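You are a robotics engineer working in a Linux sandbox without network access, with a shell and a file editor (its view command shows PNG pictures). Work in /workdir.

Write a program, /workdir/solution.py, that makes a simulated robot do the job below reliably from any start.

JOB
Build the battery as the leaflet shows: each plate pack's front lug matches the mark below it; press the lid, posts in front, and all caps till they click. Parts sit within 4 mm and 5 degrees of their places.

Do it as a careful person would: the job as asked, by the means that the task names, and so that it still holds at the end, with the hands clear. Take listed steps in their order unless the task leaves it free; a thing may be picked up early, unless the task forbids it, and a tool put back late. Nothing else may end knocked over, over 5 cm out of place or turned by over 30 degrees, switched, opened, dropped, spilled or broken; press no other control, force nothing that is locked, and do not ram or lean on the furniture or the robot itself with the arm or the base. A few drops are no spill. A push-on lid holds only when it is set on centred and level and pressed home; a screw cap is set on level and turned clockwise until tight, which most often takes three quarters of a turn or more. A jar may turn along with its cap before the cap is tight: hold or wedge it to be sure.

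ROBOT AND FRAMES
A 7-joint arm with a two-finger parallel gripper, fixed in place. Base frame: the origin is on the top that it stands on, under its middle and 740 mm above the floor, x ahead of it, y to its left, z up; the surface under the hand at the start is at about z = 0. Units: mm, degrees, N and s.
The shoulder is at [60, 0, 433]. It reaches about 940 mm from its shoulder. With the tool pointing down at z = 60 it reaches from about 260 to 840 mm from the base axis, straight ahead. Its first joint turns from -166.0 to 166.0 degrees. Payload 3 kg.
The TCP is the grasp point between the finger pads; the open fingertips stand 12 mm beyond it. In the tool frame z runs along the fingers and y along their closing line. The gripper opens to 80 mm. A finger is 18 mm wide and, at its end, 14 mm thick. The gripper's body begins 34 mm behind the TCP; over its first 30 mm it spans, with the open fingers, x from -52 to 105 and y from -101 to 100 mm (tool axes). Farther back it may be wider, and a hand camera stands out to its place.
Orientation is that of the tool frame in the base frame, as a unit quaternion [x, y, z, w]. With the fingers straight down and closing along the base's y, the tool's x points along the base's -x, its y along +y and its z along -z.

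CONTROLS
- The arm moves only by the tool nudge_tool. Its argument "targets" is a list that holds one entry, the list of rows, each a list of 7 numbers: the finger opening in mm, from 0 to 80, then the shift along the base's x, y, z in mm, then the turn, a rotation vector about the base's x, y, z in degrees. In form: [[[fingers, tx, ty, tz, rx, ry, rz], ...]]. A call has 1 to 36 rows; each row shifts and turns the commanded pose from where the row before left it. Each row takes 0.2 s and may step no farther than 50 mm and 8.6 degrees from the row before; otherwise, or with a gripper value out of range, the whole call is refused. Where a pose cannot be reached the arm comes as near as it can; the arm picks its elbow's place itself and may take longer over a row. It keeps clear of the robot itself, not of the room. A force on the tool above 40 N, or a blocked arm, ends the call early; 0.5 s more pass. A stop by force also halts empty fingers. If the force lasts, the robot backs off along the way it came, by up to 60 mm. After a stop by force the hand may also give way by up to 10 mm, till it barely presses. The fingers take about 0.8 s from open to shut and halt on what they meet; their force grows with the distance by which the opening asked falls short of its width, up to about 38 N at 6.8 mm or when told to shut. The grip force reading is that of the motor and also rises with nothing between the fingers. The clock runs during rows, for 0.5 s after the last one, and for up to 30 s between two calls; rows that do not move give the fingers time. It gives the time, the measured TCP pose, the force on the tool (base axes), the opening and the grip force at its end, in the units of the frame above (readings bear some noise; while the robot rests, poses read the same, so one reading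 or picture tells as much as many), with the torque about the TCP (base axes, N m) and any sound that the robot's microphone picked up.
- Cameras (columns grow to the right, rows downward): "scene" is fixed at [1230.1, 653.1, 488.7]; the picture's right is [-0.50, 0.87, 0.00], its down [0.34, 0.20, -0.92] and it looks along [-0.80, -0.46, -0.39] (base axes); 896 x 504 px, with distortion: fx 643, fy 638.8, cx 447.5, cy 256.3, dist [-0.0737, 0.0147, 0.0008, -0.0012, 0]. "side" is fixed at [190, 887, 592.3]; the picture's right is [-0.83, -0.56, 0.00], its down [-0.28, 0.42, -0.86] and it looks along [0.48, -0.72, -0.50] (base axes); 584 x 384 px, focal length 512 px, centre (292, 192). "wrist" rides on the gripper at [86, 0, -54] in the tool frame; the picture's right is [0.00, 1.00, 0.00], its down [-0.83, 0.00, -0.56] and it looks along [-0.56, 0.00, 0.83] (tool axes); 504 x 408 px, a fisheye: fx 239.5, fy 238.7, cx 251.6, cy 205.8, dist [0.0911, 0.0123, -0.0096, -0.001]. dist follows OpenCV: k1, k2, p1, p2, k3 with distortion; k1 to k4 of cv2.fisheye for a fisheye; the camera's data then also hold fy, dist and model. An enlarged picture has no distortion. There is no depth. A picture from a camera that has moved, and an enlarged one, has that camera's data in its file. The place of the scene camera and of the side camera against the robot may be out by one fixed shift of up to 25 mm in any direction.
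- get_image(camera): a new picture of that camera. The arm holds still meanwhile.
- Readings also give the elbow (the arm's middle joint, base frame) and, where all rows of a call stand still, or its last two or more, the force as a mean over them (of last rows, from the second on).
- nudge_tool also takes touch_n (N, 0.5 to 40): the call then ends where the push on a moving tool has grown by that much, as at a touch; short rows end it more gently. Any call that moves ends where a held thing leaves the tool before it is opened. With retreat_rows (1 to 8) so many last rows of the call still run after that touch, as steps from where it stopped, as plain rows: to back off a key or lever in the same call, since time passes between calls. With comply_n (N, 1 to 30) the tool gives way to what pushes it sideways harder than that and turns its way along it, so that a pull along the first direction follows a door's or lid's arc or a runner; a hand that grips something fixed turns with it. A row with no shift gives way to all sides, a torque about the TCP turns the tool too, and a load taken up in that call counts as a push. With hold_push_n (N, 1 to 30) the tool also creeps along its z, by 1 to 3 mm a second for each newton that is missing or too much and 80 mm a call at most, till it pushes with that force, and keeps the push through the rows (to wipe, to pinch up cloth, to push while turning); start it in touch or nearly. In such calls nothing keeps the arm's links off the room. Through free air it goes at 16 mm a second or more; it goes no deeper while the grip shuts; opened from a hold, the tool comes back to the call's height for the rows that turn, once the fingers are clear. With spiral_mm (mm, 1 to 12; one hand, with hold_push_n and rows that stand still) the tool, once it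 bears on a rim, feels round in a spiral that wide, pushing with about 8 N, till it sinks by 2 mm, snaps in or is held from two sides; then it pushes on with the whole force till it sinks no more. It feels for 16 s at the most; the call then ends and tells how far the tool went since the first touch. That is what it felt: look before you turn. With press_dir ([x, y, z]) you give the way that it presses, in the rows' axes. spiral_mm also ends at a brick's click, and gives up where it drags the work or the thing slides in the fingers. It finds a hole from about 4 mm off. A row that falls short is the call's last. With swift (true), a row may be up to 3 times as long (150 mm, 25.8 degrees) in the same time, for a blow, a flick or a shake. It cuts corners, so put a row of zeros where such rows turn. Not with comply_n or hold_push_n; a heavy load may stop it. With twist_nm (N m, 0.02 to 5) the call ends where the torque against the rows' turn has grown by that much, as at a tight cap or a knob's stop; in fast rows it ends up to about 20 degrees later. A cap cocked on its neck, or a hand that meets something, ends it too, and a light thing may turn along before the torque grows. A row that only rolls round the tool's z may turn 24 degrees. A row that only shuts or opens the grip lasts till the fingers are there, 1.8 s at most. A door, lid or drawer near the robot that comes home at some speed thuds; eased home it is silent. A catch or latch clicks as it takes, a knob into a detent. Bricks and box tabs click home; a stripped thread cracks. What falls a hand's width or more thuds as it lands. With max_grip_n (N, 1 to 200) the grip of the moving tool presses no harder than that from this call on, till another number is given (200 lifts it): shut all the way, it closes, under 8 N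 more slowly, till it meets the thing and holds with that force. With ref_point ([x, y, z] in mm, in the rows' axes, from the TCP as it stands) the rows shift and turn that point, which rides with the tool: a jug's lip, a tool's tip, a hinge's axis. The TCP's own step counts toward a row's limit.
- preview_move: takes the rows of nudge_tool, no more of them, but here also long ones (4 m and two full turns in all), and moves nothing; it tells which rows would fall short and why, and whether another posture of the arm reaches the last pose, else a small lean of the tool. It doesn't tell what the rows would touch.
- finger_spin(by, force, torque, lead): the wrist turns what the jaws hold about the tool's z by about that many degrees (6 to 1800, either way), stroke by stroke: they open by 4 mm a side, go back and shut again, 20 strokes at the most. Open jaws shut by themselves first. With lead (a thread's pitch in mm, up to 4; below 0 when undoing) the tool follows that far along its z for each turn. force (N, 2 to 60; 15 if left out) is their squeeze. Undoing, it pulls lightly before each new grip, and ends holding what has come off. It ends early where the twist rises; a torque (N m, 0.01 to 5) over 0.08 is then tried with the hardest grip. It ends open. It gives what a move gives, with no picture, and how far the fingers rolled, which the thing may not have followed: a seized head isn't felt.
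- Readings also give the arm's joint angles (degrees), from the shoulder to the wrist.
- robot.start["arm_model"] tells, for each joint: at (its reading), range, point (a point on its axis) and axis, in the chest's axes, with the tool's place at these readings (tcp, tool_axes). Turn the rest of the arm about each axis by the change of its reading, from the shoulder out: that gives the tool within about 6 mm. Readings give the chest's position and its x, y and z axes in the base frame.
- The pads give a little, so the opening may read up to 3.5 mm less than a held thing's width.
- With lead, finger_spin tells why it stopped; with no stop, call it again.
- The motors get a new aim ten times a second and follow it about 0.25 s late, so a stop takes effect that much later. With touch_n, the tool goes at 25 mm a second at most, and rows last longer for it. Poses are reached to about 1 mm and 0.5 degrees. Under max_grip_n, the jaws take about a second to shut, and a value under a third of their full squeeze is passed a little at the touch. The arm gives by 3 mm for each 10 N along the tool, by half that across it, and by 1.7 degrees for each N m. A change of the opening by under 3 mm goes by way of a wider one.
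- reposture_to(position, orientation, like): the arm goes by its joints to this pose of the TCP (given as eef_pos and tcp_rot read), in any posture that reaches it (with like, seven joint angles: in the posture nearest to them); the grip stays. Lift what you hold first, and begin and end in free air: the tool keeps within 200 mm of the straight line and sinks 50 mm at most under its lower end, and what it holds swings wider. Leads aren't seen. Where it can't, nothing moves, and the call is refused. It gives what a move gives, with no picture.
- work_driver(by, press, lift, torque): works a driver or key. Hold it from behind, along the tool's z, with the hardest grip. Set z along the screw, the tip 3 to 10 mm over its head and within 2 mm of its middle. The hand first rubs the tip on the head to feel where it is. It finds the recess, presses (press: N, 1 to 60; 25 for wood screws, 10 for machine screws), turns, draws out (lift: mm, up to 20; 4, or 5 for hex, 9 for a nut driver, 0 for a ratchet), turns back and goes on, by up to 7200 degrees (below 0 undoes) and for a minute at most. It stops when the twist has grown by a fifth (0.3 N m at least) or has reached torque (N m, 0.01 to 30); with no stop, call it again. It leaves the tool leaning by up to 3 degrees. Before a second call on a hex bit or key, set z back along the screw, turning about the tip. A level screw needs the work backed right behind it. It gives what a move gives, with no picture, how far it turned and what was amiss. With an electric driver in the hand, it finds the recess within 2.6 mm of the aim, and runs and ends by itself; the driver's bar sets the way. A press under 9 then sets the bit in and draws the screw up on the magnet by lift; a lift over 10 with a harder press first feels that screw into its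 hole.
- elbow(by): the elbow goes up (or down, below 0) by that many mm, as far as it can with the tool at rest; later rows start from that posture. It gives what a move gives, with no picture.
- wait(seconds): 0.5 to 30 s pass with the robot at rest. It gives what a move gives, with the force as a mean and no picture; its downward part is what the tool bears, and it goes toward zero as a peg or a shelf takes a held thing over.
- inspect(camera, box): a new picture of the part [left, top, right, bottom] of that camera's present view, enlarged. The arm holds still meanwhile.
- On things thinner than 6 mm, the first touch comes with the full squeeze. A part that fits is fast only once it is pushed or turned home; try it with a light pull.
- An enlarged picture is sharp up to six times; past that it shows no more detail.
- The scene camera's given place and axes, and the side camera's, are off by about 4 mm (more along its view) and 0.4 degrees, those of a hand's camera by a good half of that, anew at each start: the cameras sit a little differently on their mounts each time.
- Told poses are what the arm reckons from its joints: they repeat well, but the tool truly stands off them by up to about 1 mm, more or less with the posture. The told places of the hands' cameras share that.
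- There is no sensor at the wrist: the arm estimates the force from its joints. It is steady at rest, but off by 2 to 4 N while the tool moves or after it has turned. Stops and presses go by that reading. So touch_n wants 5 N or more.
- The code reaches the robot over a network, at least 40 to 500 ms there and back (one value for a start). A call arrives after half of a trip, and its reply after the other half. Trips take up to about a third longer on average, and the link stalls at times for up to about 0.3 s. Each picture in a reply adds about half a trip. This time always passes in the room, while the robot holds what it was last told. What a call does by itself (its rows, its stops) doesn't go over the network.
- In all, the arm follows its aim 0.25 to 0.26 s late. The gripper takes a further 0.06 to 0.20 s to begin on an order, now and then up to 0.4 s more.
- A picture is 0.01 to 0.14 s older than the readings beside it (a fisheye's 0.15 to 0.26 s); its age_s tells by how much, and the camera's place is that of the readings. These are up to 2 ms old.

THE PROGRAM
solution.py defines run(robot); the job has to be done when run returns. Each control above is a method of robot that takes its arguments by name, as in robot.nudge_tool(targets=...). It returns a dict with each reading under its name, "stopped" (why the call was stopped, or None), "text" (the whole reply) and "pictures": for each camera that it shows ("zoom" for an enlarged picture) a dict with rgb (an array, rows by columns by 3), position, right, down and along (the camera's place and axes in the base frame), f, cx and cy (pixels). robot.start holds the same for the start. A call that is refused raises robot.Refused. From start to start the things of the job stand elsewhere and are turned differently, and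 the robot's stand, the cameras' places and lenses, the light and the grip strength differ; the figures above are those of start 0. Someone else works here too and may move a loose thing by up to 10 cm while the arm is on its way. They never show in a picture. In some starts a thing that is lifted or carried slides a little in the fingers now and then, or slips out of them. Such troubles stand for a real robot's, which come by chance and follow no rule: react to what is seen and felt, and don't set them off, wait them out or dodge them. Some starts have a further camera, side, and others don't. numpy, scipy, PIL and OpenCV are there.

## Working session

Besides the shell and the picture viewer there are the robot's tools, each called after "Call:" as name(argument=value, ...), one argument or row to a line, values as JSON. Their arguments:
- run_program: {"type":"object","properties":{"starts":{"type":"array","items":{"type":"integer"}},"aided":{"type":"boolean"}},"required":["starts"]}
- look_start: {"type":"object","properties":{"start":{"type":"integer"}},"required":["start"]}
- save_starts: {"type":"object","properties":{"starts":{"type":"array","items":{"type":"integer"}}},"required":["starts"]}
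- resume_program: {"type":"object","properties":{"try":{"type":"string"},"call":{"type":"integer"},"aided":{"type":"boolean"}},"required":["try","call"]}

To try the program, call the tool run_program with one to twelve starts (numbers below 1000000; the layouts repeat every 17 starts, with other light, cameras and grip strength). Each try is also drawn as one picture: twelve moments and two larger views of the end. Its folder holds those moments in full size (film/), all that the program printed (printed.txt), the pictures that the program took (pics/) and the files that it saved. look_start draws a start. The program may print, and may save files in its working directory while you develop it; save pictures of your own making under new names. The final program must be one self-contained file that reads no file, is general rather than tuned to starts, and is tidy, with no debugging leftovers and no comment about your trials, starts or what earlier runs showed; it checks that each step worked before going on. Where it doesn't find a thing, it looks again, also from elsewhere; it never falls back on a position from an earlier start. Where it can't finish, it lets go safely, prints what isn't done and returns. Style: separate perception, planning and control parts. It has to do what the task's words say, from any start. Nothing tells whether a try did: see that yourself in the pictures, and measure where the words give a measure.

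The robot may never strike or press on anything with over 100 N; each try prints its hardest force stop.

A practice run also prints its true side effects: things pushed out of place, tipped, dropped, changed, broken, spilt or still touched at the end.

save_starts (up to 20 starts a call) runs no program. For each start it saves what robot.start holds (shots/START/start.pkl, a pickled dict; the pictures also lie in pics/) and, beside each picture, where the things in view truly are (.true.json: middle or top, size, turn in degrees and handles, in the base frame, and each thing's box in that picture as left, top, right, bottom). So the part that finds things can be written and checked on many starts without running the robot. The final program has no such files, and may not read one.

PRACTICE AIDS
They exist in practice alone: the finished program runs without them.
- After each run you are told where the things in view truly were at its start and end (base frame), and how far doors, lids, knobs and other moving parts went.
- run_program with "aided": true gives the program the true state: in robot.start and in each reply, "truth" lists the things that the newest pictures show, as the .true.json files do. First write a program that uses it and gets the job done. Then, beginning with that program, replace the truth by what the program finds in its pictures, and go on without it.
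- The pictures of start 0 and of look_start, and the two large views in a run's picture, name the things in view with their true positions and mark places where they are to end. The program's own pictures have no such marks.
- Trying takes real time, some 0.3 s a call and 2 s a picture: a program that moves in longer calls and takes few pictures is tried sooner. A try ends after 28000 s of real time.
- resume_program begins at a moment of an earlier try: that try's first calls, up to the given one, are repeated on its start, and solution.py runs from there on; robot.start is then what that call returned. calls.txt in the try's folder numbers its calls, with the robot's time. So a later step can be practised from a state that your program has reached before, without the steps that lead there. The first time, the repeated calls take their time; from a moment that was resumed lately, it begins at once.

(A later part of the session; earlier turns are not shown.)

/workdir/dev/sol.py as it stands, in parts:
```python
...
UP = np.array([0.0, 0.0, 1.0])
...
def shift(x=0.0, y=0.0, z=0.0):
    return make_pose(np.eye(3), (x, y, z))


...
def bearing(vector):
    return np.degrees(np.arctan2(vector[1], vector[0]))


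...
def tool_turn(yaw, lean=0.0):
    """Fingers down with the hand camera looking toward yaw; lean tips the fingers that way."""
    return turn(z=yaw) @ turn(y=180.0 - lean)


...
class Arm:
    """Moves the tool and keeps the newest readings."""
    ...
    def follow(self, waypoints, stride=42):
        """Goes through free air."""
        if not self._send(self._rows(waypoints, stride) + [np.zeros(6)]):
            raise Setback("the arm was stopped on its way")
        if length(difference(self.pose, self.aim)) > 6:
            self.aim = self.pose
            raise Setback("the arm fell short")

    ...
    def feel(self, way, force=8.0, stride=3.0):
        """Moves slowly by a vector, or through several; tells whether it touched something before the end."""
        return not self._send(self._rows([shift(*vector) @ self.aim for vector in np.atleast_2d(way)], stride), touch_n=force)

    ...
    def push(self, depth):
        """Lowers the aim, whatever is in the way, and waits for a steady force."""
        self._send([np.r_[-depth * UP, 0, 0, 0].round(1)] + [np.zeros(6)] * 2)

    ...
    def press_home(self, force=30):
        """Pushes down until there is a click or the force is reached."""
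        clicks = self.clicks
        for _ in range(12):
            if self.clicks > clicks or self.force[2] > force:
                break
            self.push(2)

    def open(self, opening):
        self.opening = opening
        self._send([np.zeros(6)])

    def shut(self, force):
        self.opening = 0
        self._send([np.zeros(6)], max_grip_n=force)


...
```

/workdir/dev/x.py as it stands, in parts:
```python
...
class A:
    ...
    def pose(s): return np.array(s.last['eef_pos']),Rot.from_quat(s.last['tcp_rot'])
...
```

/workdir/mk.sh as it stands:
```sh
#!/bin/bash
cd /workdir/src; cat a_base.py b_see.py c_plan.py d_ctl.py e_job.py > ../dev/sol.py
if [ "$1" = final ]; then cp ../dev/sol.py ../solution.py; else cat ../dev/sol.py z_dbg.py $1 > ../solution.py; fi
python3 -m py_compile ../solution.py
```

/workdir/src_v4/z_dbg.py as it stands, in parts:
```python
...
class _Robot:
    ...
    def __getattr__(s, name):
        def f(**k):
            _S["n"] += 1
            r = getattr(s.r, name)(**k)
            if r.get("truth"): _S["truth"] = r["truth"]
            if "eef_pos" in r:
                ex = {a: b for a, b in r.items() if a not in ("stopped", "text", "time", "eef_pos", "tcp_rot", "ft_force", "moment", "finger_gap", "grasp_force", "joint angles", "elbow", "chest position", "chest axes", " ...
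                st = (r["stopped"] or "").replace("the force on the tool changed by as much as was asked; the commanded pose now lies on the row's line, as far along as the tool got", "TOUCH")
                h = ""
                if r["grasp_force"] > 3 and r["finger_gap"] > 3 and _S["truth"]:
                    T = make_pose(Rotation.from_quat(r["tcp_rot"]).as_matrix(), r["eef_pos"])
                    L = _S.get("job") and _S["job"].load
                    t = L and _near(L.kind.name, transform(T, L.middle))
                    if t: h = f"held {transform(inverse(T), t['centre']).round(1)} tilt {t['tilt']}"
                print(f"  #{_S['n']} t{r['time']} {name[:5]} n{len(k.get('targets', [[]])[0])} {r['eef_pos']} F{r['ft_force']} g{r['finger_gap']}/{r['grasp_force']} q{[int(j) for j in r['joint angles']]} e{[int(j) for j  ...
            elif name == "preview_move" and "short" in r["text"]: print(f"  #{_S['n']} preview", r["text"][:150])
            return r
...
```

```bash
cd /workdir && sed -E 's/ q\[[^]]*\] e\[[^]]*\]//; s/ nudge//; s/  +/ /g' runs/028_start41/printed.txt | cut -c1-700
```

```text
[('battery lid', [507.0, -215.0, 113.0], 0), ('plus post cap', [571.0, -233.0, 131.0], 0), ('battery case', [506.0, -215.0, 52.0], 0)]
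[{'name': 'battery lid', 'centre': [507.0, -215.0, 113.0], 'size': [158.0, 95.0, 43.0], 'yaw': 135.0, 'tilt': 0, 'foot_top_z': [91.0, 134.0]}, {'name': 'plus post cap', 'centre': [571.0, -233.0, 131.0], 'size': [19.0, 19.0, 20.0], 'yaw': -20.0, 'tilt': 0, 'foot_top_z': [121.0, 141.0]}]
 #2 t623.5 n9 [571.6, -232.9, 138.3] F[0.7, -1.8, 2.3] g28.2/0.1 
 #3 t624.7 n1 [571.5, -232.8, 138.3] F[0.1, -1.6, 2.0] g18.0/38.1 
 #4 t626.1 n3 [571.4, -232.9, 139.1] F[0.1, -1.8, 0.1] g18.0/38.4 
 #5 t627.5 n3 [571.5, -232.9, 140.7] F[0.2, -1.7, -0.6] g18.0/37.5 
 #6 t628.8 n3 [571.4, -232.7, 142.2] F[0.1, -2.1, -1.0] g18.0/38.0 
[('battery lid', [507.0, -215.0, 116.0], 0), ('plus post cap', [571.0, -233.0, 135.0], 0), ('battery case', [506.0, -215.0, 52.0], 0)]
 #8 t630.7 n3 [571.7, -232.8, 143.7] F[0.2, -1.5, -1.4] g18.0/38.0 
 #9 t632.1 n3 [571.8, -232.7, 145.3] F[0.2, -1.1, -1.6] g18.0/37.8 
 #10 t633.5 n3 [572.0, -232.6, 146.8] F[0.3, -0.5, -1.4] g18.0/37.8 
[('battery lid', [507.0, -215.0, 121.0], 0), ('plus post cap', [572.0, -233.0, 139.0], 0), ('battery case', [506.0, -215.0, 52.0], 0)]
 #12 t635.3 n3 [571.8, -232.7, 148.2] F[0.3, -0.6, -1.2] g18.0/38.6 
 #13 t636.7 n3 [571.8, -233.4, 149.8] F[0.4, -0.9, -1.4] g18.0/37.6 
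 #14 t638.1 n3 [571.6, -233.5, 151.4] F[1.5, -1.5, -1.7] g18.0/38.1 
[('battery lid', [507.0, -216.0, 126.0], 0), ('plus post cap', [572.0, -234.0, 144.0], 0), ('battery case', [506.0, -215.0, 52.0], 0)]
 #16 t639.9 n3 [571.1, -233.1, 152.7] F[0.1, -1.5, -1.3] g18.0/38.2 
 #17 t641.4 n3 [571.3, -233.0, 154.1] F[-0.1, -1.3, -1.7] g18.0/37.8 
 #18 t642.8 n3 [571.5, -233.1, 155.6] F[-0.2, -1.6, -2.5] g18.0/38.2 
[('battery lid', [507.0, -215.0, 130.0], 0), ('plus post cap', [571.0, -233.0, 148.0], 0), ('battery case', [506.0, -215.0, 52.0], 0)]
 #20 t644.6 n3 [571.5, -232.8, 157.2] F[0.0, -1.6, -2.4] g18.0/38.4 
 #21 t646.0 n3 [571.8, -233.0, 159.0] F[0.3, -1.3, -2.8] g18.0/38.1 
 #22 t648.4 n8 [571.5, -233.0, 138.1] F[1.3, 0.7, 4.0] g18.0/37.5 
[('battery lid', [507.0, -216.0, 113.0], 0), ('plus post cap', [571.0, -233.0, 131.0], 0), ('battery case', [506.0, -215.0, 52.0], 0)]
 #24 t650.2 n3 [571.5, -233.1, 137.8] F[0.5, 1.1, 8.2] g18.0/37.9 
 #25 t651.5 n3 [571.6, -233.7, 137.1] F[-0.1, 0.9, 11.1] g18.0/38.3 
 #26 t652.9 n3 [571.7, -233.8, 137.0] F[-2.0, 2.2, 15.4] g18.0/37.6 
 #27 t654.4 n3 [571.8, -233.9, 137.0] F[-4.0, 3.6, 20.3] g18.0/38.1 
 #28 t655.7 n3 [571.8, -234.0, 136.9] F[-2.8, 3.9, 24.0] g18.0/38.4 
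 #29 t657.1 n3 [571.9, -234.0, 136.8] F[-4.9, 3.6, 28.6] g18.0/37.8 
 #30 t658.5 n3 [572.0, -233.9, 135.0] F[-4.4, 5.5, 29.4] g18.0/38.0 
 #31 t659.9 n3 [572.0, -233.9, 134.9] F[-5.5, 6.4, 33.6] g18.0/38.0 
[('battery lid', [507.0, -216.0, 113.0], 1), ('plus post cap', [572.0, -234.0, 129.0], 1), ('battery case', [506.0, -215.0, 52.0], 0)]
real 36 cpu 1
 
```

```bash
cd /workdir && cat > src/x1.py <<'E'
def _run(robot):
    arm = Arm(robot); arm.opening = 28
    def lid():
        t = robot.get_image(camera="scene")["truth"]; print([(x["name"], x["centre"], x["tilt"]) for x in t if "lid" in x["name"] or "post" in x["name"]])
        return t
    lid()
    print(bearing(arm.pose[:,1]))
    T = shift(507, -215, 170) @ tool_turn(-45)
    arm.follow([shift(z=20) @ arm.pose, shift(z=20) @ T, T]); arm.open(38); arm.feel(-45 * UP)
    arm.press_home(); lid()
    arm.follow([shift(z=-38.5) @ T]); arm.shut(200)
    for i in range(5):
        arm.push(-3)
    lid()
    arm.feel(-18 * UP); lid()
    arm.press_home(); lid()
E
./mk.sh x1.py; for r in 025 027; do for d in runs/${r}_start*; do f=$d/printed.txt; n=$(grep -n "DONE lid" $f | tail -1| cut -d: -f1); echo "== $d $(grep -c pop $f)"; sed -n "$((n-7)),$((n-2))p" $f | sed -E 's/ q\[[^]]*\] e\[[^]]*\]//; s/ nudge//; s/  +/ /g' | awk '{print $3, $6, $9, $10, $11, $12,$15,$16,$17}' | tr '\n' '|' | sed 's/stopped in//; s/  */ /g; s/g2[0-9.\/]*//g'; echo; done; done
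```

```text
== runs/025_start26 1
n1 134.9] -0.8] g38.0/0.1 |n6 160.6] -1.8] g38.0/0.1 |n8 177.2] -2.1] g38.0/0.1 |n1 177.1] -1.9] g0.0/28.3 |n4 154.7] -0.6] g0.0/27.9 |n4 146.4] -1.3] g0.0/28.4 TOUCH {'heard': 'snap'}|
== runs/025_start27 0
n3 139.7] 8.5]  |n3 139.7] 10.2]  |n3 139.6] 15.6]  |n3 138.6] 21.1]  {'heard': 'snap'} |n3 138.7] -0.2]  |n1 138.6] -0.8] g38.6/0.1 |
== runs/025_start29 0
n10 134.2] 7.1]  |n3 134.1] 12.3]  |n3 134.1] 15.7]  |n3 132.6] 17.9]  {'heard': 'snap'} |n3 132.7] 1.9]  |n1 132.2] 3.7] g37.8/0.1 |
== runs/025_start30 0
n3 136.3] 8.0]  |n3 136.2] 10.6]  |n3 136.1] 15.5]  |n3 135.1] 19.7]  {'heard': 'snap'} |n3 135.2] -1.0]  |n1 135.1] -1.4] g38.0/0.1 |
== runs/025_start31 1
n6 158.1] -0.1] g38.0/0.1 |n30 176.8] -3.2] g38.0/0.0 |repos 204.9, 4.7, -3.9] g38.0/0.1 |n1 176.7] -3.6] g0.0/32.1 |n4 155.0] -3.5] g0.0/31.7 |n4 146.8] 0.5] g0.0/31.8 TOUCH {'heard': 'snap'}|
== runs/025_start32 0
n10 134.0] 5.3]  |n3 134.0] 8.0]  |n3 133.9] 12.0]  |n3 133.0] 20.4]  {'heard': 'snap'} |n3 133.0] 2.3]  |n1 132.9] 2.0] g37.8/0.1 |
== runs/025_start33 0
n3 133.7] 7.3]  |n3 133.7] 12.7]  |n3 133.5] 14.9]  |n3 132.7] 18.5]  {'heard': 'snap'} |n3 132.7] -1.1]  |n1 132.7] -1.5] g37.9/0.1 |
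== runs/025_start34 0
n3 134.7] 5.1]  |n3 134.7] 9.1]  |n3 134.6] 11.4]  |n3 133.6] 18.0]  {'heard': 'snap'} |n3 133.6] -3.5]  |n1 133.5] -4.0] g37.8/0.1 |
== runs/025_start35 0
n3 133.9] 8.3]  |n3 133.8] 13.5]  |n3 133.8] 15.5]  |n3 132.8] 19.4]  {'heard': 'snap'} |n3 132.9] 0.0]  |n1 133.1] -0.2] g38.0/0.1 |
== runs/025_start36 0
n3 133.9] 9.3]  |n3 133.8] 11.7]  |n3 133.5] 16.2]  |n3 132.9] 21.2]  {'heard': 'snap'} |n3 133.0] 1.2]  |n1 132.9] -0.4] g37.8/0.1 |
== runs/025_start37 1
n5 170.8] -1.5]  |n5 142.9] -1.9]  |n5 134.4] 0.6]  TOUCH |n10 134.3] 3.8]  |n3 134.5] 1.4]  |n1 134.6] 0.8] g37.8/0.2 {'heard': 'snap'} |
== runs/025_start38 0
n10 134.3] 2.6]  |n3 134.2] 6.4]  |n3 134.0] 11.5]  |n3 133.5] 16.1]  {'heard': 'snap'} |n3 133.5] -0.2]  |n1 133.4] -1.0] g37.9/0.1 |
== runs/027_start26 0
n3 134.3] 16.4]  |n3 134.3] 21.5]  |n3 134.3] 26.7]  |n3 134.2] 32.1]  |n3 135.2] 2.8]  |n1 134.7] 2.1] g38.0/0.1 |
== runs/027_start31 0
n10 135.9] 5.8]  |n3 135.8] 10.2]  |n3 135.7] 12.4]  |n3 134.7] 17.8]  {'heard': 'snap'} |n3 134.7] 0.0]  |n1 134.5] 0.6] g37.7/0.0 |
== runs/027_start37 0
n10 134.6] 3.2]  |n3 134.4] 7.4]  |n3 134.3] 9.7]  |n3 133.1] 13.1]  {'heard': 'snap'} |n3 133.1] -1.2]  |n1 132.3] -0.9] g37.8/0.0 |
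== runs/027_start39 0
n3 134.3] 8.5]  |n3 134.2] 13.2]  |n3 134.1] 17.9]  |n3 133.1] 21.7]  {'heard': 'snap'} |n3 133.1] 2.8]  |n1 133.1] 1.1] g37.8/0.1 |
== runs/027_start40 0
n10 133.8] 2.4]  |n3 133.8] 5.8]  |n3 133.6] 9.9]  |n3 132.7] 12.5]  {'heard': 'snap'} |n3 132.7] -2.7]  |n1 132.4] -2.2] g38.0/0.0 |
== runs/027_start41 1
n3 146.8] 5.1] g0.0/29.9 |n3 146.8] 10.3] g0.0/29.6 |n3 146.8] 15.5] g0.0/29.9 |n3 146.8] 20.5] g0.0/29.4 |n3 146.8] 25.7] g0.0/29.4 |n3 146.8] 30.5] g0.0/29.3 |
== runs/027_start42 0
n3 135.9] 8.7]  |n3 135.9] 13.1]  |n3 135.8] 17.8]  |n3 134.7] 20.8]  {'heard': 'snap'} |n3 134.7] 1.4]  |n1 134.9] 2.1] g38.2/0.0 |
== runs/027_start43 1
n3 147.2] 9.0] g0.0/21.0 |n3 147.2] 13.7] g0.0/21.7 |n3 147.1] 18.7] g0.0/20.6 |n3 147.1] 23.4] g0.0/21.5 |n3 147.1] 28.2] g0.0/21.3 |n3 147.1] 32.9] g0.0/21.1 |
== runs/027_start44 0
n3 140.0] 6.3]  |n3 139.9] 11.3]  |n3 139.8] 15.3]  |n3 138.9] 18.8]  {'heard': 'snap'} |n3 139.0] -0.8]  |n1 138.9] -1.3] g38.9/0.1 |
== runs/027_start45 0
n3 134.2] 6.3]  |n3 134.1] 10.1]  |n3 133.8] 15.2]  |n3 133.4] 18.3]  {'heard': 'snap'} |n3 133.4] -0.9]  |n1 133.4] -1.2] g37.9/0.0 |
```

Call:
resume_program(
  try="027_start41",
  call=331,
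  aided=true,
)

```text
start 41: the program ran to its end; ended at 657 s after 26 calls; force stops 1, the hardest at 40 N; side effects: build lid is still touched; picture: runs/029_start41/film.png
truly, at the start (base frame, mm): plate pack middle [630.0, -481.0, 57.0], turned 135.0 degrees; plate pack middle [594.0, -445.0, 57.0], turned 135.0 degrees; plate pack middle [559.0, -410.0, 57.0], turned 135.0 degrees; plate pack middle [311.0, -163.0, 57.0], turned -45.0 degrees; plate pack middle [276.0, -127.0, 57.0], turned -45.0 degrees; plate pack middle [240.0, -92.0, 57.0], turned -45.0 degrees; battery lid middle [837.0, -302.0, 22.0], turned -59.0 degrees; vent cap middle [385.0, -18.0, 21.0], turned 135.0 degrees; vent cap middle [357.0, 11.0, 21.0], turned 135.0 degrees; vent cap middle [329.0, 39.0, 21.0], turned 135.0 degrees; vent cap middle [357.0, -46.0, 21.0], turned 135.0 degrees; vent cap middle [329.0, -18.0, 21.0], turned 135.0 degrees; vent cap middle [301.0, 11.0, 21.0], turned 135.0 degrees; plus post cap middle [523.0, -110.0, 10.0], turned 145.0 degrees; leaflet middle [384.0, -487.0, 133.0], turned 133.0 degrees; battery case middle [506.0, -215.0, 52.0], turned 135.0 degrees
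truly, at the end (base frame, mm): battery lid middle [506.0, -215.0, 112.0], turned 135.0 degrees; vent cap middle [480.0, -190.0, 136.0], turned 120.0 degrees; vent cap middle [515.0, -224.0, 136.0], turned 120.0 degrees; vent cap middle [550.0, -259.0, 136.0], turned 105.0 degrees; vent cap middle [463.0, -172.0, 136.0], turned 135.0 degrees; vent cap middle [498.0, -207.0, 136.0], turned 120.0 degrees; vent cap middle [532.0, -241.0, 136.0], turned 120.0 degrees; plus post cap middle [571.0, -233.0, 129.0], turned -20.0 degrees; battery case middle [506.0, -215.0, 52.0], turned 135.0 degrees; leaflet middle [384.0, -487.0, 133.0], turned 133.0 degrees
```

```bash
cd /workdir && sed -E 's/ q\[[^]]*\] e\[[^]]*\]//; s/ nudge//; s/  +/ /g' runs/029_start41/printed.txt | cut -c1-200
```

```text
[('battery lid', [507.0, -215.0, 113.0], 0), ('plus post cap', [571.0, -233.0, 131.0], 0)]
135.43212827147744
 #2 t624.7 n15 [506.8, -214.6, 169.4] F[-0.1, 0.8, 2.6] g28.2/0.1 
 #3 t625.9 n1 [506.7, -214.7, 169.4] F[-0.1, 0.9, 2.6] g38.1/0.0 
 #4 t629.5 n15 [507.3, -214.6, 132.7] F[1.0, -1.1, 0.9] g38.1/0.3 stopped in row 14: TOUCH {'heard': 'snap'}
 #5 t631.0 n3 [507.4, -214.6, 132.6] F[-0.4, 0.2, 6.1] g38.1/0.4 
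 #6 t632.4 n3 [507.4, -214.6, 132.6] F[-2.4, 1.3, 11.8] g38.1/0.1 
 #7 t633.7 n3 [507.4, -214.6, 132.6] F[-4.2, 2.3, 17.2] g38.1/0.2 
 #8 t635.2 n3 [507.4, -214.6, 132.5] F[-6.1, 3.2, 22.7] g38.1/0.4 
 #9 t636.6 n3 [507.5, -214.6, 132.5] F[-7.8, 4.0, 28.2] g38.1/0.3 
 #10 t638.0 n3 [507.5, -214.6, 132.4] F[-9.2, 5.0, 33.7] g38.1/0.3 
[('battery lid', [507.0, -215.0, 113.0], 0), ('plus post cap', [571.0, -233.0, 131.0], 0)]
 #12 t639.6 n2 [507.4, -214.6, 132.6] F[-1.1, 0.5, 6.7] g38.1/0.1 
 #13 t640.8 n1 [507.8, -214.7, 132.7] F[1.1, -0.6, 1.1] g27.9/37.6 stopped in row 1: the force on the tool passed its limit at 40 N (the readings are from after the stop); the commanded pose is now th
 #14 t642.2 n3 [507.7, -214.6, 132.8] F[3.9, -1.7, -1.3] g27.9/38.6 
 #15 t643.6 n3 [507.4, -214.5, 138.3] F[0.3, -1.0, -2.3] g27.9/37.9 {'heard': 'pop'}
 #16 t645.0 n3 [507.2, -214.5, 141.3] F[1.6, -0.9, -2.3] g27.9/38.1 
 #17 t646.4 n3 [507.6, -214.5, 144.5] F[1.0, -1.0, -3.0] g27.9/38.2 
 #18 t647.8 n3 [507.5, -214.6, 147.9] F[1.2, -0.9, -2.7] g27.9/37.8 
[('battery lid', [507.0, -216.0, 128.0], 0), ('plus post cap', [571.0, -233.0, 146.0], 0)]
 #20 t650.4 n6 [507.7, -214.7, 132.6] F[-0.4, -0.3, 2.7] g27.9/38.3 stopped in row 6: TOUCH 
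[('battery lid', [507.0, -215.0, 113.0], 0), ('plus post cap', [571.0, -233.0, 131.0], 0)]
 #22 t652.2 n3 [507.8, -214.7, 132.6] F[-1.5, 0.1, 7.6] g27.9/38.3 
 #23 t653.6 n3 [507.9, -214.8, 132.5] F[-2.7, 0.5, 10.1] g27.9/38.2 
 #24 t655.0 n3 [508.0, -214.9, 132.4] F[-4.5, 1.6, 15.9] g27.9/38.3 
 #25 t656.4 n3 [507.4, -214.6, 131.6] F[-7.2, 3.3, 19.5] g27.9/38.0 {'heard': 'snap'}
[('battery lid', [506.0, -215.0, 112.0], 0), ('plus post cap', [571.0, -233.0, 129.0], 0)]
real 39 cpu 1
 
```

```bash
cd /workdir && for s in 41 43 26; do f=runs/027_start$s/printed.txt; n=$(grep -n "fit_held.* lid" $f | head -1| cut -d: -f1); m=$(grep -n "DONE lid" $f | head -1| cut -d: -f1); echo "== $s"; sed -n "$((n)),$((m))p" $f | sed -E 's/ q\[[^]]*\] e\[[^]]*\]//; s/ nudge//; s/  +/ /g' | cut -c1-130 | head -22; done
```

```text
== 41
fit_held[47] @154 (1.3s) support 0.82 slide [-0.19 0.1 -0.86 -0.44 0. 0.02] lid mid [ 539.9 -246.4 150.1] yaw 135.3 tilt 0.1
fit_fixture[48] @154 (0.0s) support 0.00 moved [0. 0. 0.]
 #155 t317.8 n5 [537.4, -244.6, 171.8] F[3.1, 0.7, 0.0] g27.9/38.4 
 #156 t319.7 n5 [538.1, -244.9, 143.6] F[1.4, 2.6, 1.5] g27.9/37.4 
 #157 t321.6 n5 [537.5, -245.2, 135.2] F[-0.8, -1.3, 1.4] g27.9/37.7 stopped in row 5: TOUCH 
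 #158 t324.5 n10 [537.8, -245.3, 135.0] F[-1.6, -0.3, 5.6] g27.9/37.8 
 #159 t325.8 n3 [537.9, -245.4, 134.8] F[-2.0, -0.4, 7.8] g27.9/38.0 
 #160 t327.2 n3 [538.3, -245.4, 134.5] F[-2.5, -0.8, 12.3] g27.9/37.8 
 #161 t328.6 n3 [538.4, -245.5, 134.4] F[-3.3, 0.3, 18.1] g27.9/37.7 
 #162 t330.0 n3 [538.5, -245.5, 134.4] F[-6.1, 1.8, 23.7] g27.9/37.5 
 #163 t331.4 n3 [538.6, -245.5, 134.4] F[-8.8, 3.3, 29.3] g27.9/37.9 
 #164 t332.8 n3 [538.6, -245.5, 134.3] F[-11.2, 4.7, 35.0] g27.9/38.3 
 #165 t334.2 n3 [538.2, -245.5, 135.2] F[0.8, -2.6, 2.8] g27.9/38.0 
 #166 t336.2 n1 [538.2, -245.5, 135.3] F[1.1, -2.8, -0.4] g37.8/0.0 
 #167 t338.2 n6 [537.8, -244.8, 159.2] F[-0.3, 0.6, -0.8] g37.8/0.1 
 #168 t340.6 n8 [507.8, -215.4, 177.0] F[-0.7, 0.3, 0.8] g37.8/0.1 
 #169 t342.0 n1 [507.8, -215.4, 177.0] F[-0.6, 0.2, 0.8] g0.0/29.6 
 #170 t343.6 n4 [507.5, -215.0, 155.0] F[-1.9, 1.6, 0.3] g0.0/29.7 
 #171 t345.4 n4 [507.4, -215.0, 146.9] F[-1.0, 0.4, 0.8] g0.0/29.6 stopped in row 4: TOUCH {'heard': 'snap'}
 #172 t346.9 n3 [507.4, -215.0, 146.8] F[-3.0, 1.2, 5.1] g0.0/29.9 
 #173 t348.3 n3 [507.4, -214.9, 146.8] F[-5.2, 2.6, 10.3] g0.0/29.6 
 #174 t349.7 n3 [507.4, -214.9, 146.8] F[-7.2, 3.5, 15.5] g0.0/29.9 
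== 43
fit_held[48] @150 (1.3s) support 0.85 slide [-1.02 0.18 -1.66 0.08 0.18 0. ] lid mid [607.7 206.8 151.1] yaw -179.4 tilt 0.5
fit_fixture[49] @150 (0.0s) support 0.00 moved [0. 0. 0.]
 #151 t253.9 n5 [602.6, 206.4, 172.5] F[-0.6, -1.5, 4.2] g27.9/27.7 
 #152 t255.4 n5 [602.0, 206.6, 143.8] F[-3.1, -1.9, 7.0] g27.9/27.4 
 #153 t256.8 n4 [602.6, 206.1, 143.1] F[-1.1, -2.4, 7.6] g27.9/27.6 
 #154 t258.5 n5 [602.9, 206.0, 135.6] F[-2.2, 1.4, -0.4] g27.9/26.5 stopped in row 5: TOUCH 
 #155 t261.1 n10 [603.2, 205.9, 135.4] F[-4.3, -0.2, 3.3] g27.9/27.1 
 #156 t262.2 n3 [603.3, 206.0, 135.2] F[-4.7, 0.2, 5.9] g27.9/26.4 
 #157 t263.4 n3 [603.8, 206.0, 134.6] F[-6.0, -0.4, 10.6] g27.9/27.2 
 #158 t264.6 n3 [603.9, 206.0, 134.6] F[-7.1, -0.9, 15.7] g27.9/26.8 
 #159 t265.8 n3 [604.0, 206.1, 134.6] F[-10.5, -1.7, 20.9] g27.9/27.3 
 #160 t267.0 n3 [604.1, 206.1, 134.4] F[-12.9, -2.5, 26.3] g27.9/27.3 
 #161 t268.1 n3 [604.1, 206.2, 134.4] F[-15.5, -2.9, 30.9] g27.9/27.0 
 #162 t269.3 n3 [603.5, 205.9, 135.4] F[-1.4, 1.6, 0.4] g27.9/26.7 
 #163 t271.1 n1 [603.5, 205.9, 135.5] F[-1.7, 1.2, -2.6] g38.0/0.1 
 #164 t272.9 n6 [602.9, 205.8, 158.9] F[-0.2, 0.4, -1.0] g38.0/0.2 
 #165 t275.1 n8 [561.3, 206.4, 177.7] F[2.2, 0.2, 0.7] g38.0/0.1 
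 #166 t276.2 n1 [561.3, 206.5, 177.0] F[3.3, -0.9, 1.8] g0.0/20.8 
 #167 t277.6 n4 [560.9, 206.2, 155.5] F[2.6, 0.7, 2.3] g0.0/21.6 
 #168 t279.1 n4 [561.0, 206.1, 147.2] F[-0.6, -0.8, -0.1] g0.0/21.2 stopped in row 4: TOUCH {'heard': 'snap'}
 #169 t280.3 n3 [561.0, 206.2, 147.2] F[-3.0, -1.4, 4.0] g0.0/20.4 
 #170 t281.5 n3 [561.0, 206.2, 147.2] F[-5.3, -2.2, 9.0] g0.0/21.0 
== 26
fit_held[49] @158 (1.4s) support 0.82 slide [ 0.21 0.34 -1.24 -0.3 -0.19 0.06] lid mid [605.4 205.8 150.2] yaw -179.8 tilt 0.2
fit_fixture[50] @158 (0.0s) support 0.00 moved [0. 0. 0.]
 #159 t302.3 n5 [602.5, 205.5, 171.7] F[-1.9, 2.1, -0.3] g28.1/36.4 
 #160 t303.9 n5 [602.4, 204.6, 142.0] F[-1.2, 1.3, -0.1] g28.1/35.9 
 #161 t305.7 n5 [602.9, 204.8, 135.3] F[0.6, 0.3, -0.9] g28.1/36.0 stopped in row 5: TOUCH 
 #162 t308.3 n10 [603.2, 204.7, 135.1] F[-3.2, -0.2, 3.7] g28.1/35.4 
 #163 t309.6 n3 [603.7, 204.8, 134.7] F[-4.8, -0.8, 9.1] g28.1/35.9 
 #164 t310.8 n3 [603.7, 204.9, 134.6] F[-3.9, -0.3, 11.6] g28.1/36.0 
 #165 t312.1 n3 [604.0, 205.0, 134.3] F[-6.2, -2.0, 16.4] g28.1/36.3 
 #166 t313.3 n3 [604.1, 205.1, 134.3] F[-9.3, -3.0, 21.5] g28.1/35.8 
 #167 t314.5 n3 [604.1, 205.2, 134.3] F[-11.9, -3.1, 26.7] g28.1/36.4 
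 #168 t315.8 n3 [604.2, 205.2, 134.2] F[-14.9, -4.6, 32.1] g28.1/35.6 
 #169 t317.0 n3 [603.5, 205.1, 135.2] F[-1.1, 0.5, 2.8] g28.1/36.1 
 #170 t318.2 n1 [602.5, 204.9, 134.7] F[0.5, 0.7, 2.1] g38.0/0.1 
 #171 t320.1 n6 [603.1, 204.9, 158.6] F[-1.1, 1.2, -2.7] g38.0/0.2 {'heard': 'snap'}
DONE lid
```

```bash
cd /workdir && grep -h "CHOSE.* lid" runs/02[357]_start*/printed.txt | sed -E 's/.*(w28 p\[[^]]*\] cost [0-9]+ take .*)/\1/; s/  +/ /g' | sort | uniq -c | sort -k4 | cut -c1-120; cat dev/ed.py; cat dev/lg.py | head -80
```

```text
      1 w28 p[ 0. 0. 37.] cost 0 take [331. 43. -10. -0. -0.] seat [495. 133. -30. -0. -0.]
      1 w28 p[ 0. 0. 37.] cost 0 take [343. 43. 87. 0. -0.] seat [494. 133. -30. -0. -0.]
      1 w28 p[ 0. 0. 37.] cost 0 take [617. 44. -0. -0. -0.] seat [494. 133. -19. -0. -0.]
      1 w28 p[ 0. 0. 37.] cost 0 take [672. 44. 6. 0. -0.] seat [494. 133. -19. -0. -0.]
      1 w28 p[ 0. 0. 37.] cost 0 take [712. 43. 56. 0. -0.] seat [540. 133. 158. 0. 0.]
      1 w28 p[ 0. 0. 37.] cost 0 take [747. 43. -17. -0. -0.] seat [531. 133. -16. -0. -0.]
      1 w28 p[ 0. 0. 37.] cost 0 take [761. 43. 59. 0. -0.] seat [540. 134. 158. 0. 0.]
      1 w28 p[ 0. 0. 37.] cost 0 take [762. 43. 59. 0. -0.] seat [540. 133. 158. 0. 0.]
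      1 w28 p[ 0. 0. 37.] cost 0 take [764. 43. 62. 0. -0.] seat [541. 133. -22. -0. -0.]
      1 w28 p[ 0. 0. 37.] cost 12 take [784. 45. -90. -0. -6.] seat [541. 134. -22. -0. -0.]
      1 w28 p[ 0. 0. 37.] cost 12 take [785. 45. -90. -0. -6.] seat [541. 133. -23. -0. -0.]
      1 w28 p[ 0. 0. 37.] cost 28 take [804. 49. -85. 1. -12.] seat [512. 135. -5. -0. -0.]
      1 w28 p[ 0. 0. 37.] cost 28 take [806. 49. -86. 1. -12.] seat [513. 136. -5. -0. -0.]
      1 w28 p[ 0. 0. 37.] cost 4 take [769. 43. 106. -7. -2.] seat [541. 133. -23. 3. 7.]
      1 w28 p[ 0. 0. 37.] cost 4 take [770. 43. 106. -7. -2.] seat [542. 133. -22. 3. 7.]
      1 w28 p[ 0. 0. 37.] cost 4 take [774. 43. 60. 6. -4.] seat [542. 133. 157. 3. 7.]
      1 w28 p[ 0. 0. 37.] cost 4 take [782. 43. -54. -6. -4.] seat [539. 133. -22. -3. -7.]
      1 w28 p[-20. 0. 37.] cost 11 take [787. 43. 14. 2. -7.] seat [560. 133. 158. 3. 7.]
      1 w28 p[-20. 0. 37.] cost 11 take [788. 43. 13. 2. -7.] seat [559. 133. 158. 3. 7.]
      1 w28 p[-40. 0. 37.] cost 18 take [789. 43. 51. 6. -5.] seat [577. 133. 159. 3. 7.]
      1 w28 p[-40. 0. 37.] cost 18 take [789. 43. 51. 6. -5.] seat [578. 133. 159. 3. 7.]
      1 w28 p[-40. 0. 37.] cost 18 take [790. 43. 51. 6. -5.] seat [578. 133. 159. 3. 7.]
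      1 w28 p[-40. 0. 37.] cost 18 take [798. 43. 25. 3. -7.] seat [578. 133. 159. 3. 7.]
      1 w28 p[-20. 0. 37.] cost 20 take [815. 45. 24. 6. -14.] seat [561. 135. 159. 5. 14.]
      1 w28 p[20. 0. 37.] cost 20 take [818. 45. 12. 3. -15.] seat [518. 135. 18. 5. -14.]
      1 w28 p[-40. 0. 37.] cost 26 take [798. 45. 141. -9. -12.] seat [534. 135. -17. 4. 14.]
      1 w28 p[-40. 0. 37.] cost 31 take [798. 44. 125. -18. -13.] seat [581. 134. -21. 8. 21.]
      1 w28 p[-40. 0. 37.] cost 31 take [798. 44. 126. -18. -13.] seat [581. 135. -21. 8. 21.]
      1 w28 p[-40. 0. 37.] cost 31 take [799. 44. 126. -18. -13.] seat [582. 135. -21. 8. 21.]
      1 w28 p[-40. 0. 37.] cost 31 take [801. 44. 140. -14. -17.] seat [537. 135. -18. 7. 21.]
def sub(f,a,b,n=1):
    f='/workdir/src/'+f; s=open(f).read(); assert s.count(a)>=1,(f,a); open(f,'w').write(s.replace(a,b,n))
def between(f,a,b,new):
    """replace from the start of a up to (not including) b"""
    f='/workdir/src/'+f; s=open(f).read(); i=s.index(a); j=s.index(b,i+1) if b else len(s); open(f,'w').write(s[:i]+new+s[j:])
import sys,pickle,glob; sys.path.insert(0,'/workdir/dev')
from sol import *
import sol
from PIL import Image
np.set_printoptions(precision=2,suppress=True,linewidth=200)
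KINDS={k.name:k for k in (PACK,LID,VENT_CAP,POST_CAP)}
def rdir(run): return f'/workdir/runs/{run[0]:03d}_start{run[1]}'
def unflat(a,d):
    if isinstance(a,list): return [unflat(b,d) for b in a]
    if isinstance(a,dict):
        if 'View' in a:
            v=View.__new__(View); v.__dict__.update(a['View']); v.screens=unflat(v.screens,d)
            k=sum(1 for l in open(d+'/calls.txt') if int(l.split()[0])<=v.n and l.split()[-1] in ('get_image','inspect')); fs=[f for f in sorted(glob.glob(f'{d}/pics/*.png'),key=lambda f:int(f.split('/')[-1].split('_')[0])) if '/000_' not in f][k-1:]
            v.file=fs[0]; v.image=np.asarray(Image.open(fs[0]).convert('RGB'),np.float32)*v.gains; return v
        if 'Box' in a: return Box(*a['Box'])
        if 'Shape' in a: return CASE_SHAPE if a['Shape']=='case' else LID.shape
        if 'Kind' in a: return KINDS[a['Kind']]
        if 'Part' in a: return Part(KINDS[a['Part'][0]],a['Part'][1])
    return a
_C={}
def log(run):
    d=rdir(run)
    if d not in _C: _C[d]=pickle.load(open(glob.glob(d+'/**/log.pkl',recursive=True)[0],'rb'))
    return _C[d]
def entry(run,i):
    name,a,truth,n=log(run)[i]; return name,unflat(pickle.loads(a),rdir(run)),truth
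def draw(view,items,scale=1.5,reach=4):
    im=np.clip(view.image,0,255).astype(np.uint8); im=cv2.resize(im,None,fx=scale,fy=scale,interpolation=cv2.INTER_CUBIC)
    for shape,pose in items:
        for pts,nor,sort in edge_probes(view,shape,pose):
            px=view.project(transform(pose,pts)); d,s=find_edges(view,px,nor,sort,reach)
            for p,dd,ss in zip(px,d,s):
                c=(0,255,0) if ss and abs(dd)<1.5 else (255,160,0) if ss else (255,0,255)
                cv2.circle(im,tuple(((p+.5)*scale*16-8).astype(int)),22,c,-1,cv2.LINE_AA,4)
    return im
def save(ims,name,cols=None):
    cols=cols or len(ims); h=max(i.shape[0] for i in ims); w=max(i.shape[1] for i in ims)
    out=np.zeros((h*((len(ims)+cols-1)//cols),w*cols,3),np.uint8)
    for k,i in enumerate(ims): out[k//cols*h:k//cols*h+i.shape[0],k%cols*w:k%cols*w+i.shape[1]]=i
    Image.fromarray(out).save('/workdir/pics/'+name)
START=pickle.load(open('/workdir/shots/0/start.pkl','rb')); REACH=Reach(START)
CAM=inverse(make_pose(Rotation.from_quat(START['tcp_rot']).as_matrix(),START['eef_pos']))@View(START['pictures']['wrist']).pose
def scene_of(run,i):
    n,(kind,seats,case,fx,sup,loose,built,aim,tried,*lf),t=entry(run,i)
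    sc=Scene(case); sc.fixtures,sc.supplied,sc.loose,sc.built=fx[run[0]<16:],sup,loose,built
    if lf: sc.leaflet=lf[0]
    pl=Planner(REACH,sc,CAM); pl.tried=tried
    return loose[kind],seats,sc,pl,aim
def show(t):
    g=t.grasp
    return f"w{g.width} p{g.point} cost {g.cost:.0f} take {REACH.polar(t.source @ g.take).round()} {'seat' if t.rest is None else 'REST %.0f' % tilt(t.rest)} {REACH.polar(t.target @ g.hold).round()}"
def why(pl,part,n=12):
    obs=pl.scene.obstacles(part); G=grasps_of(part.kind); rows=[]
    for spin in part.kind.spins:
      for g in G:
        T=part.pose@spin@g.take
        if T[2,2]<-.35 and abs(T[2,1])<.5:
            f=clearances(T[None],finger_boxes(g.width,STROKE),obs)[0]
            if f>0.4: rows.append((g.width,g.point,round(g.cost),REACH.polar(T).round(),round(f,1),round(clearances(T[None],HAND_BOXES,obs)[0],1),REACH.postures(T[None])[0][0].round()))
    print(len(rows))
    for r in sorted(rows,key=lambda r:-r[5])[:n]: print(*r)
```

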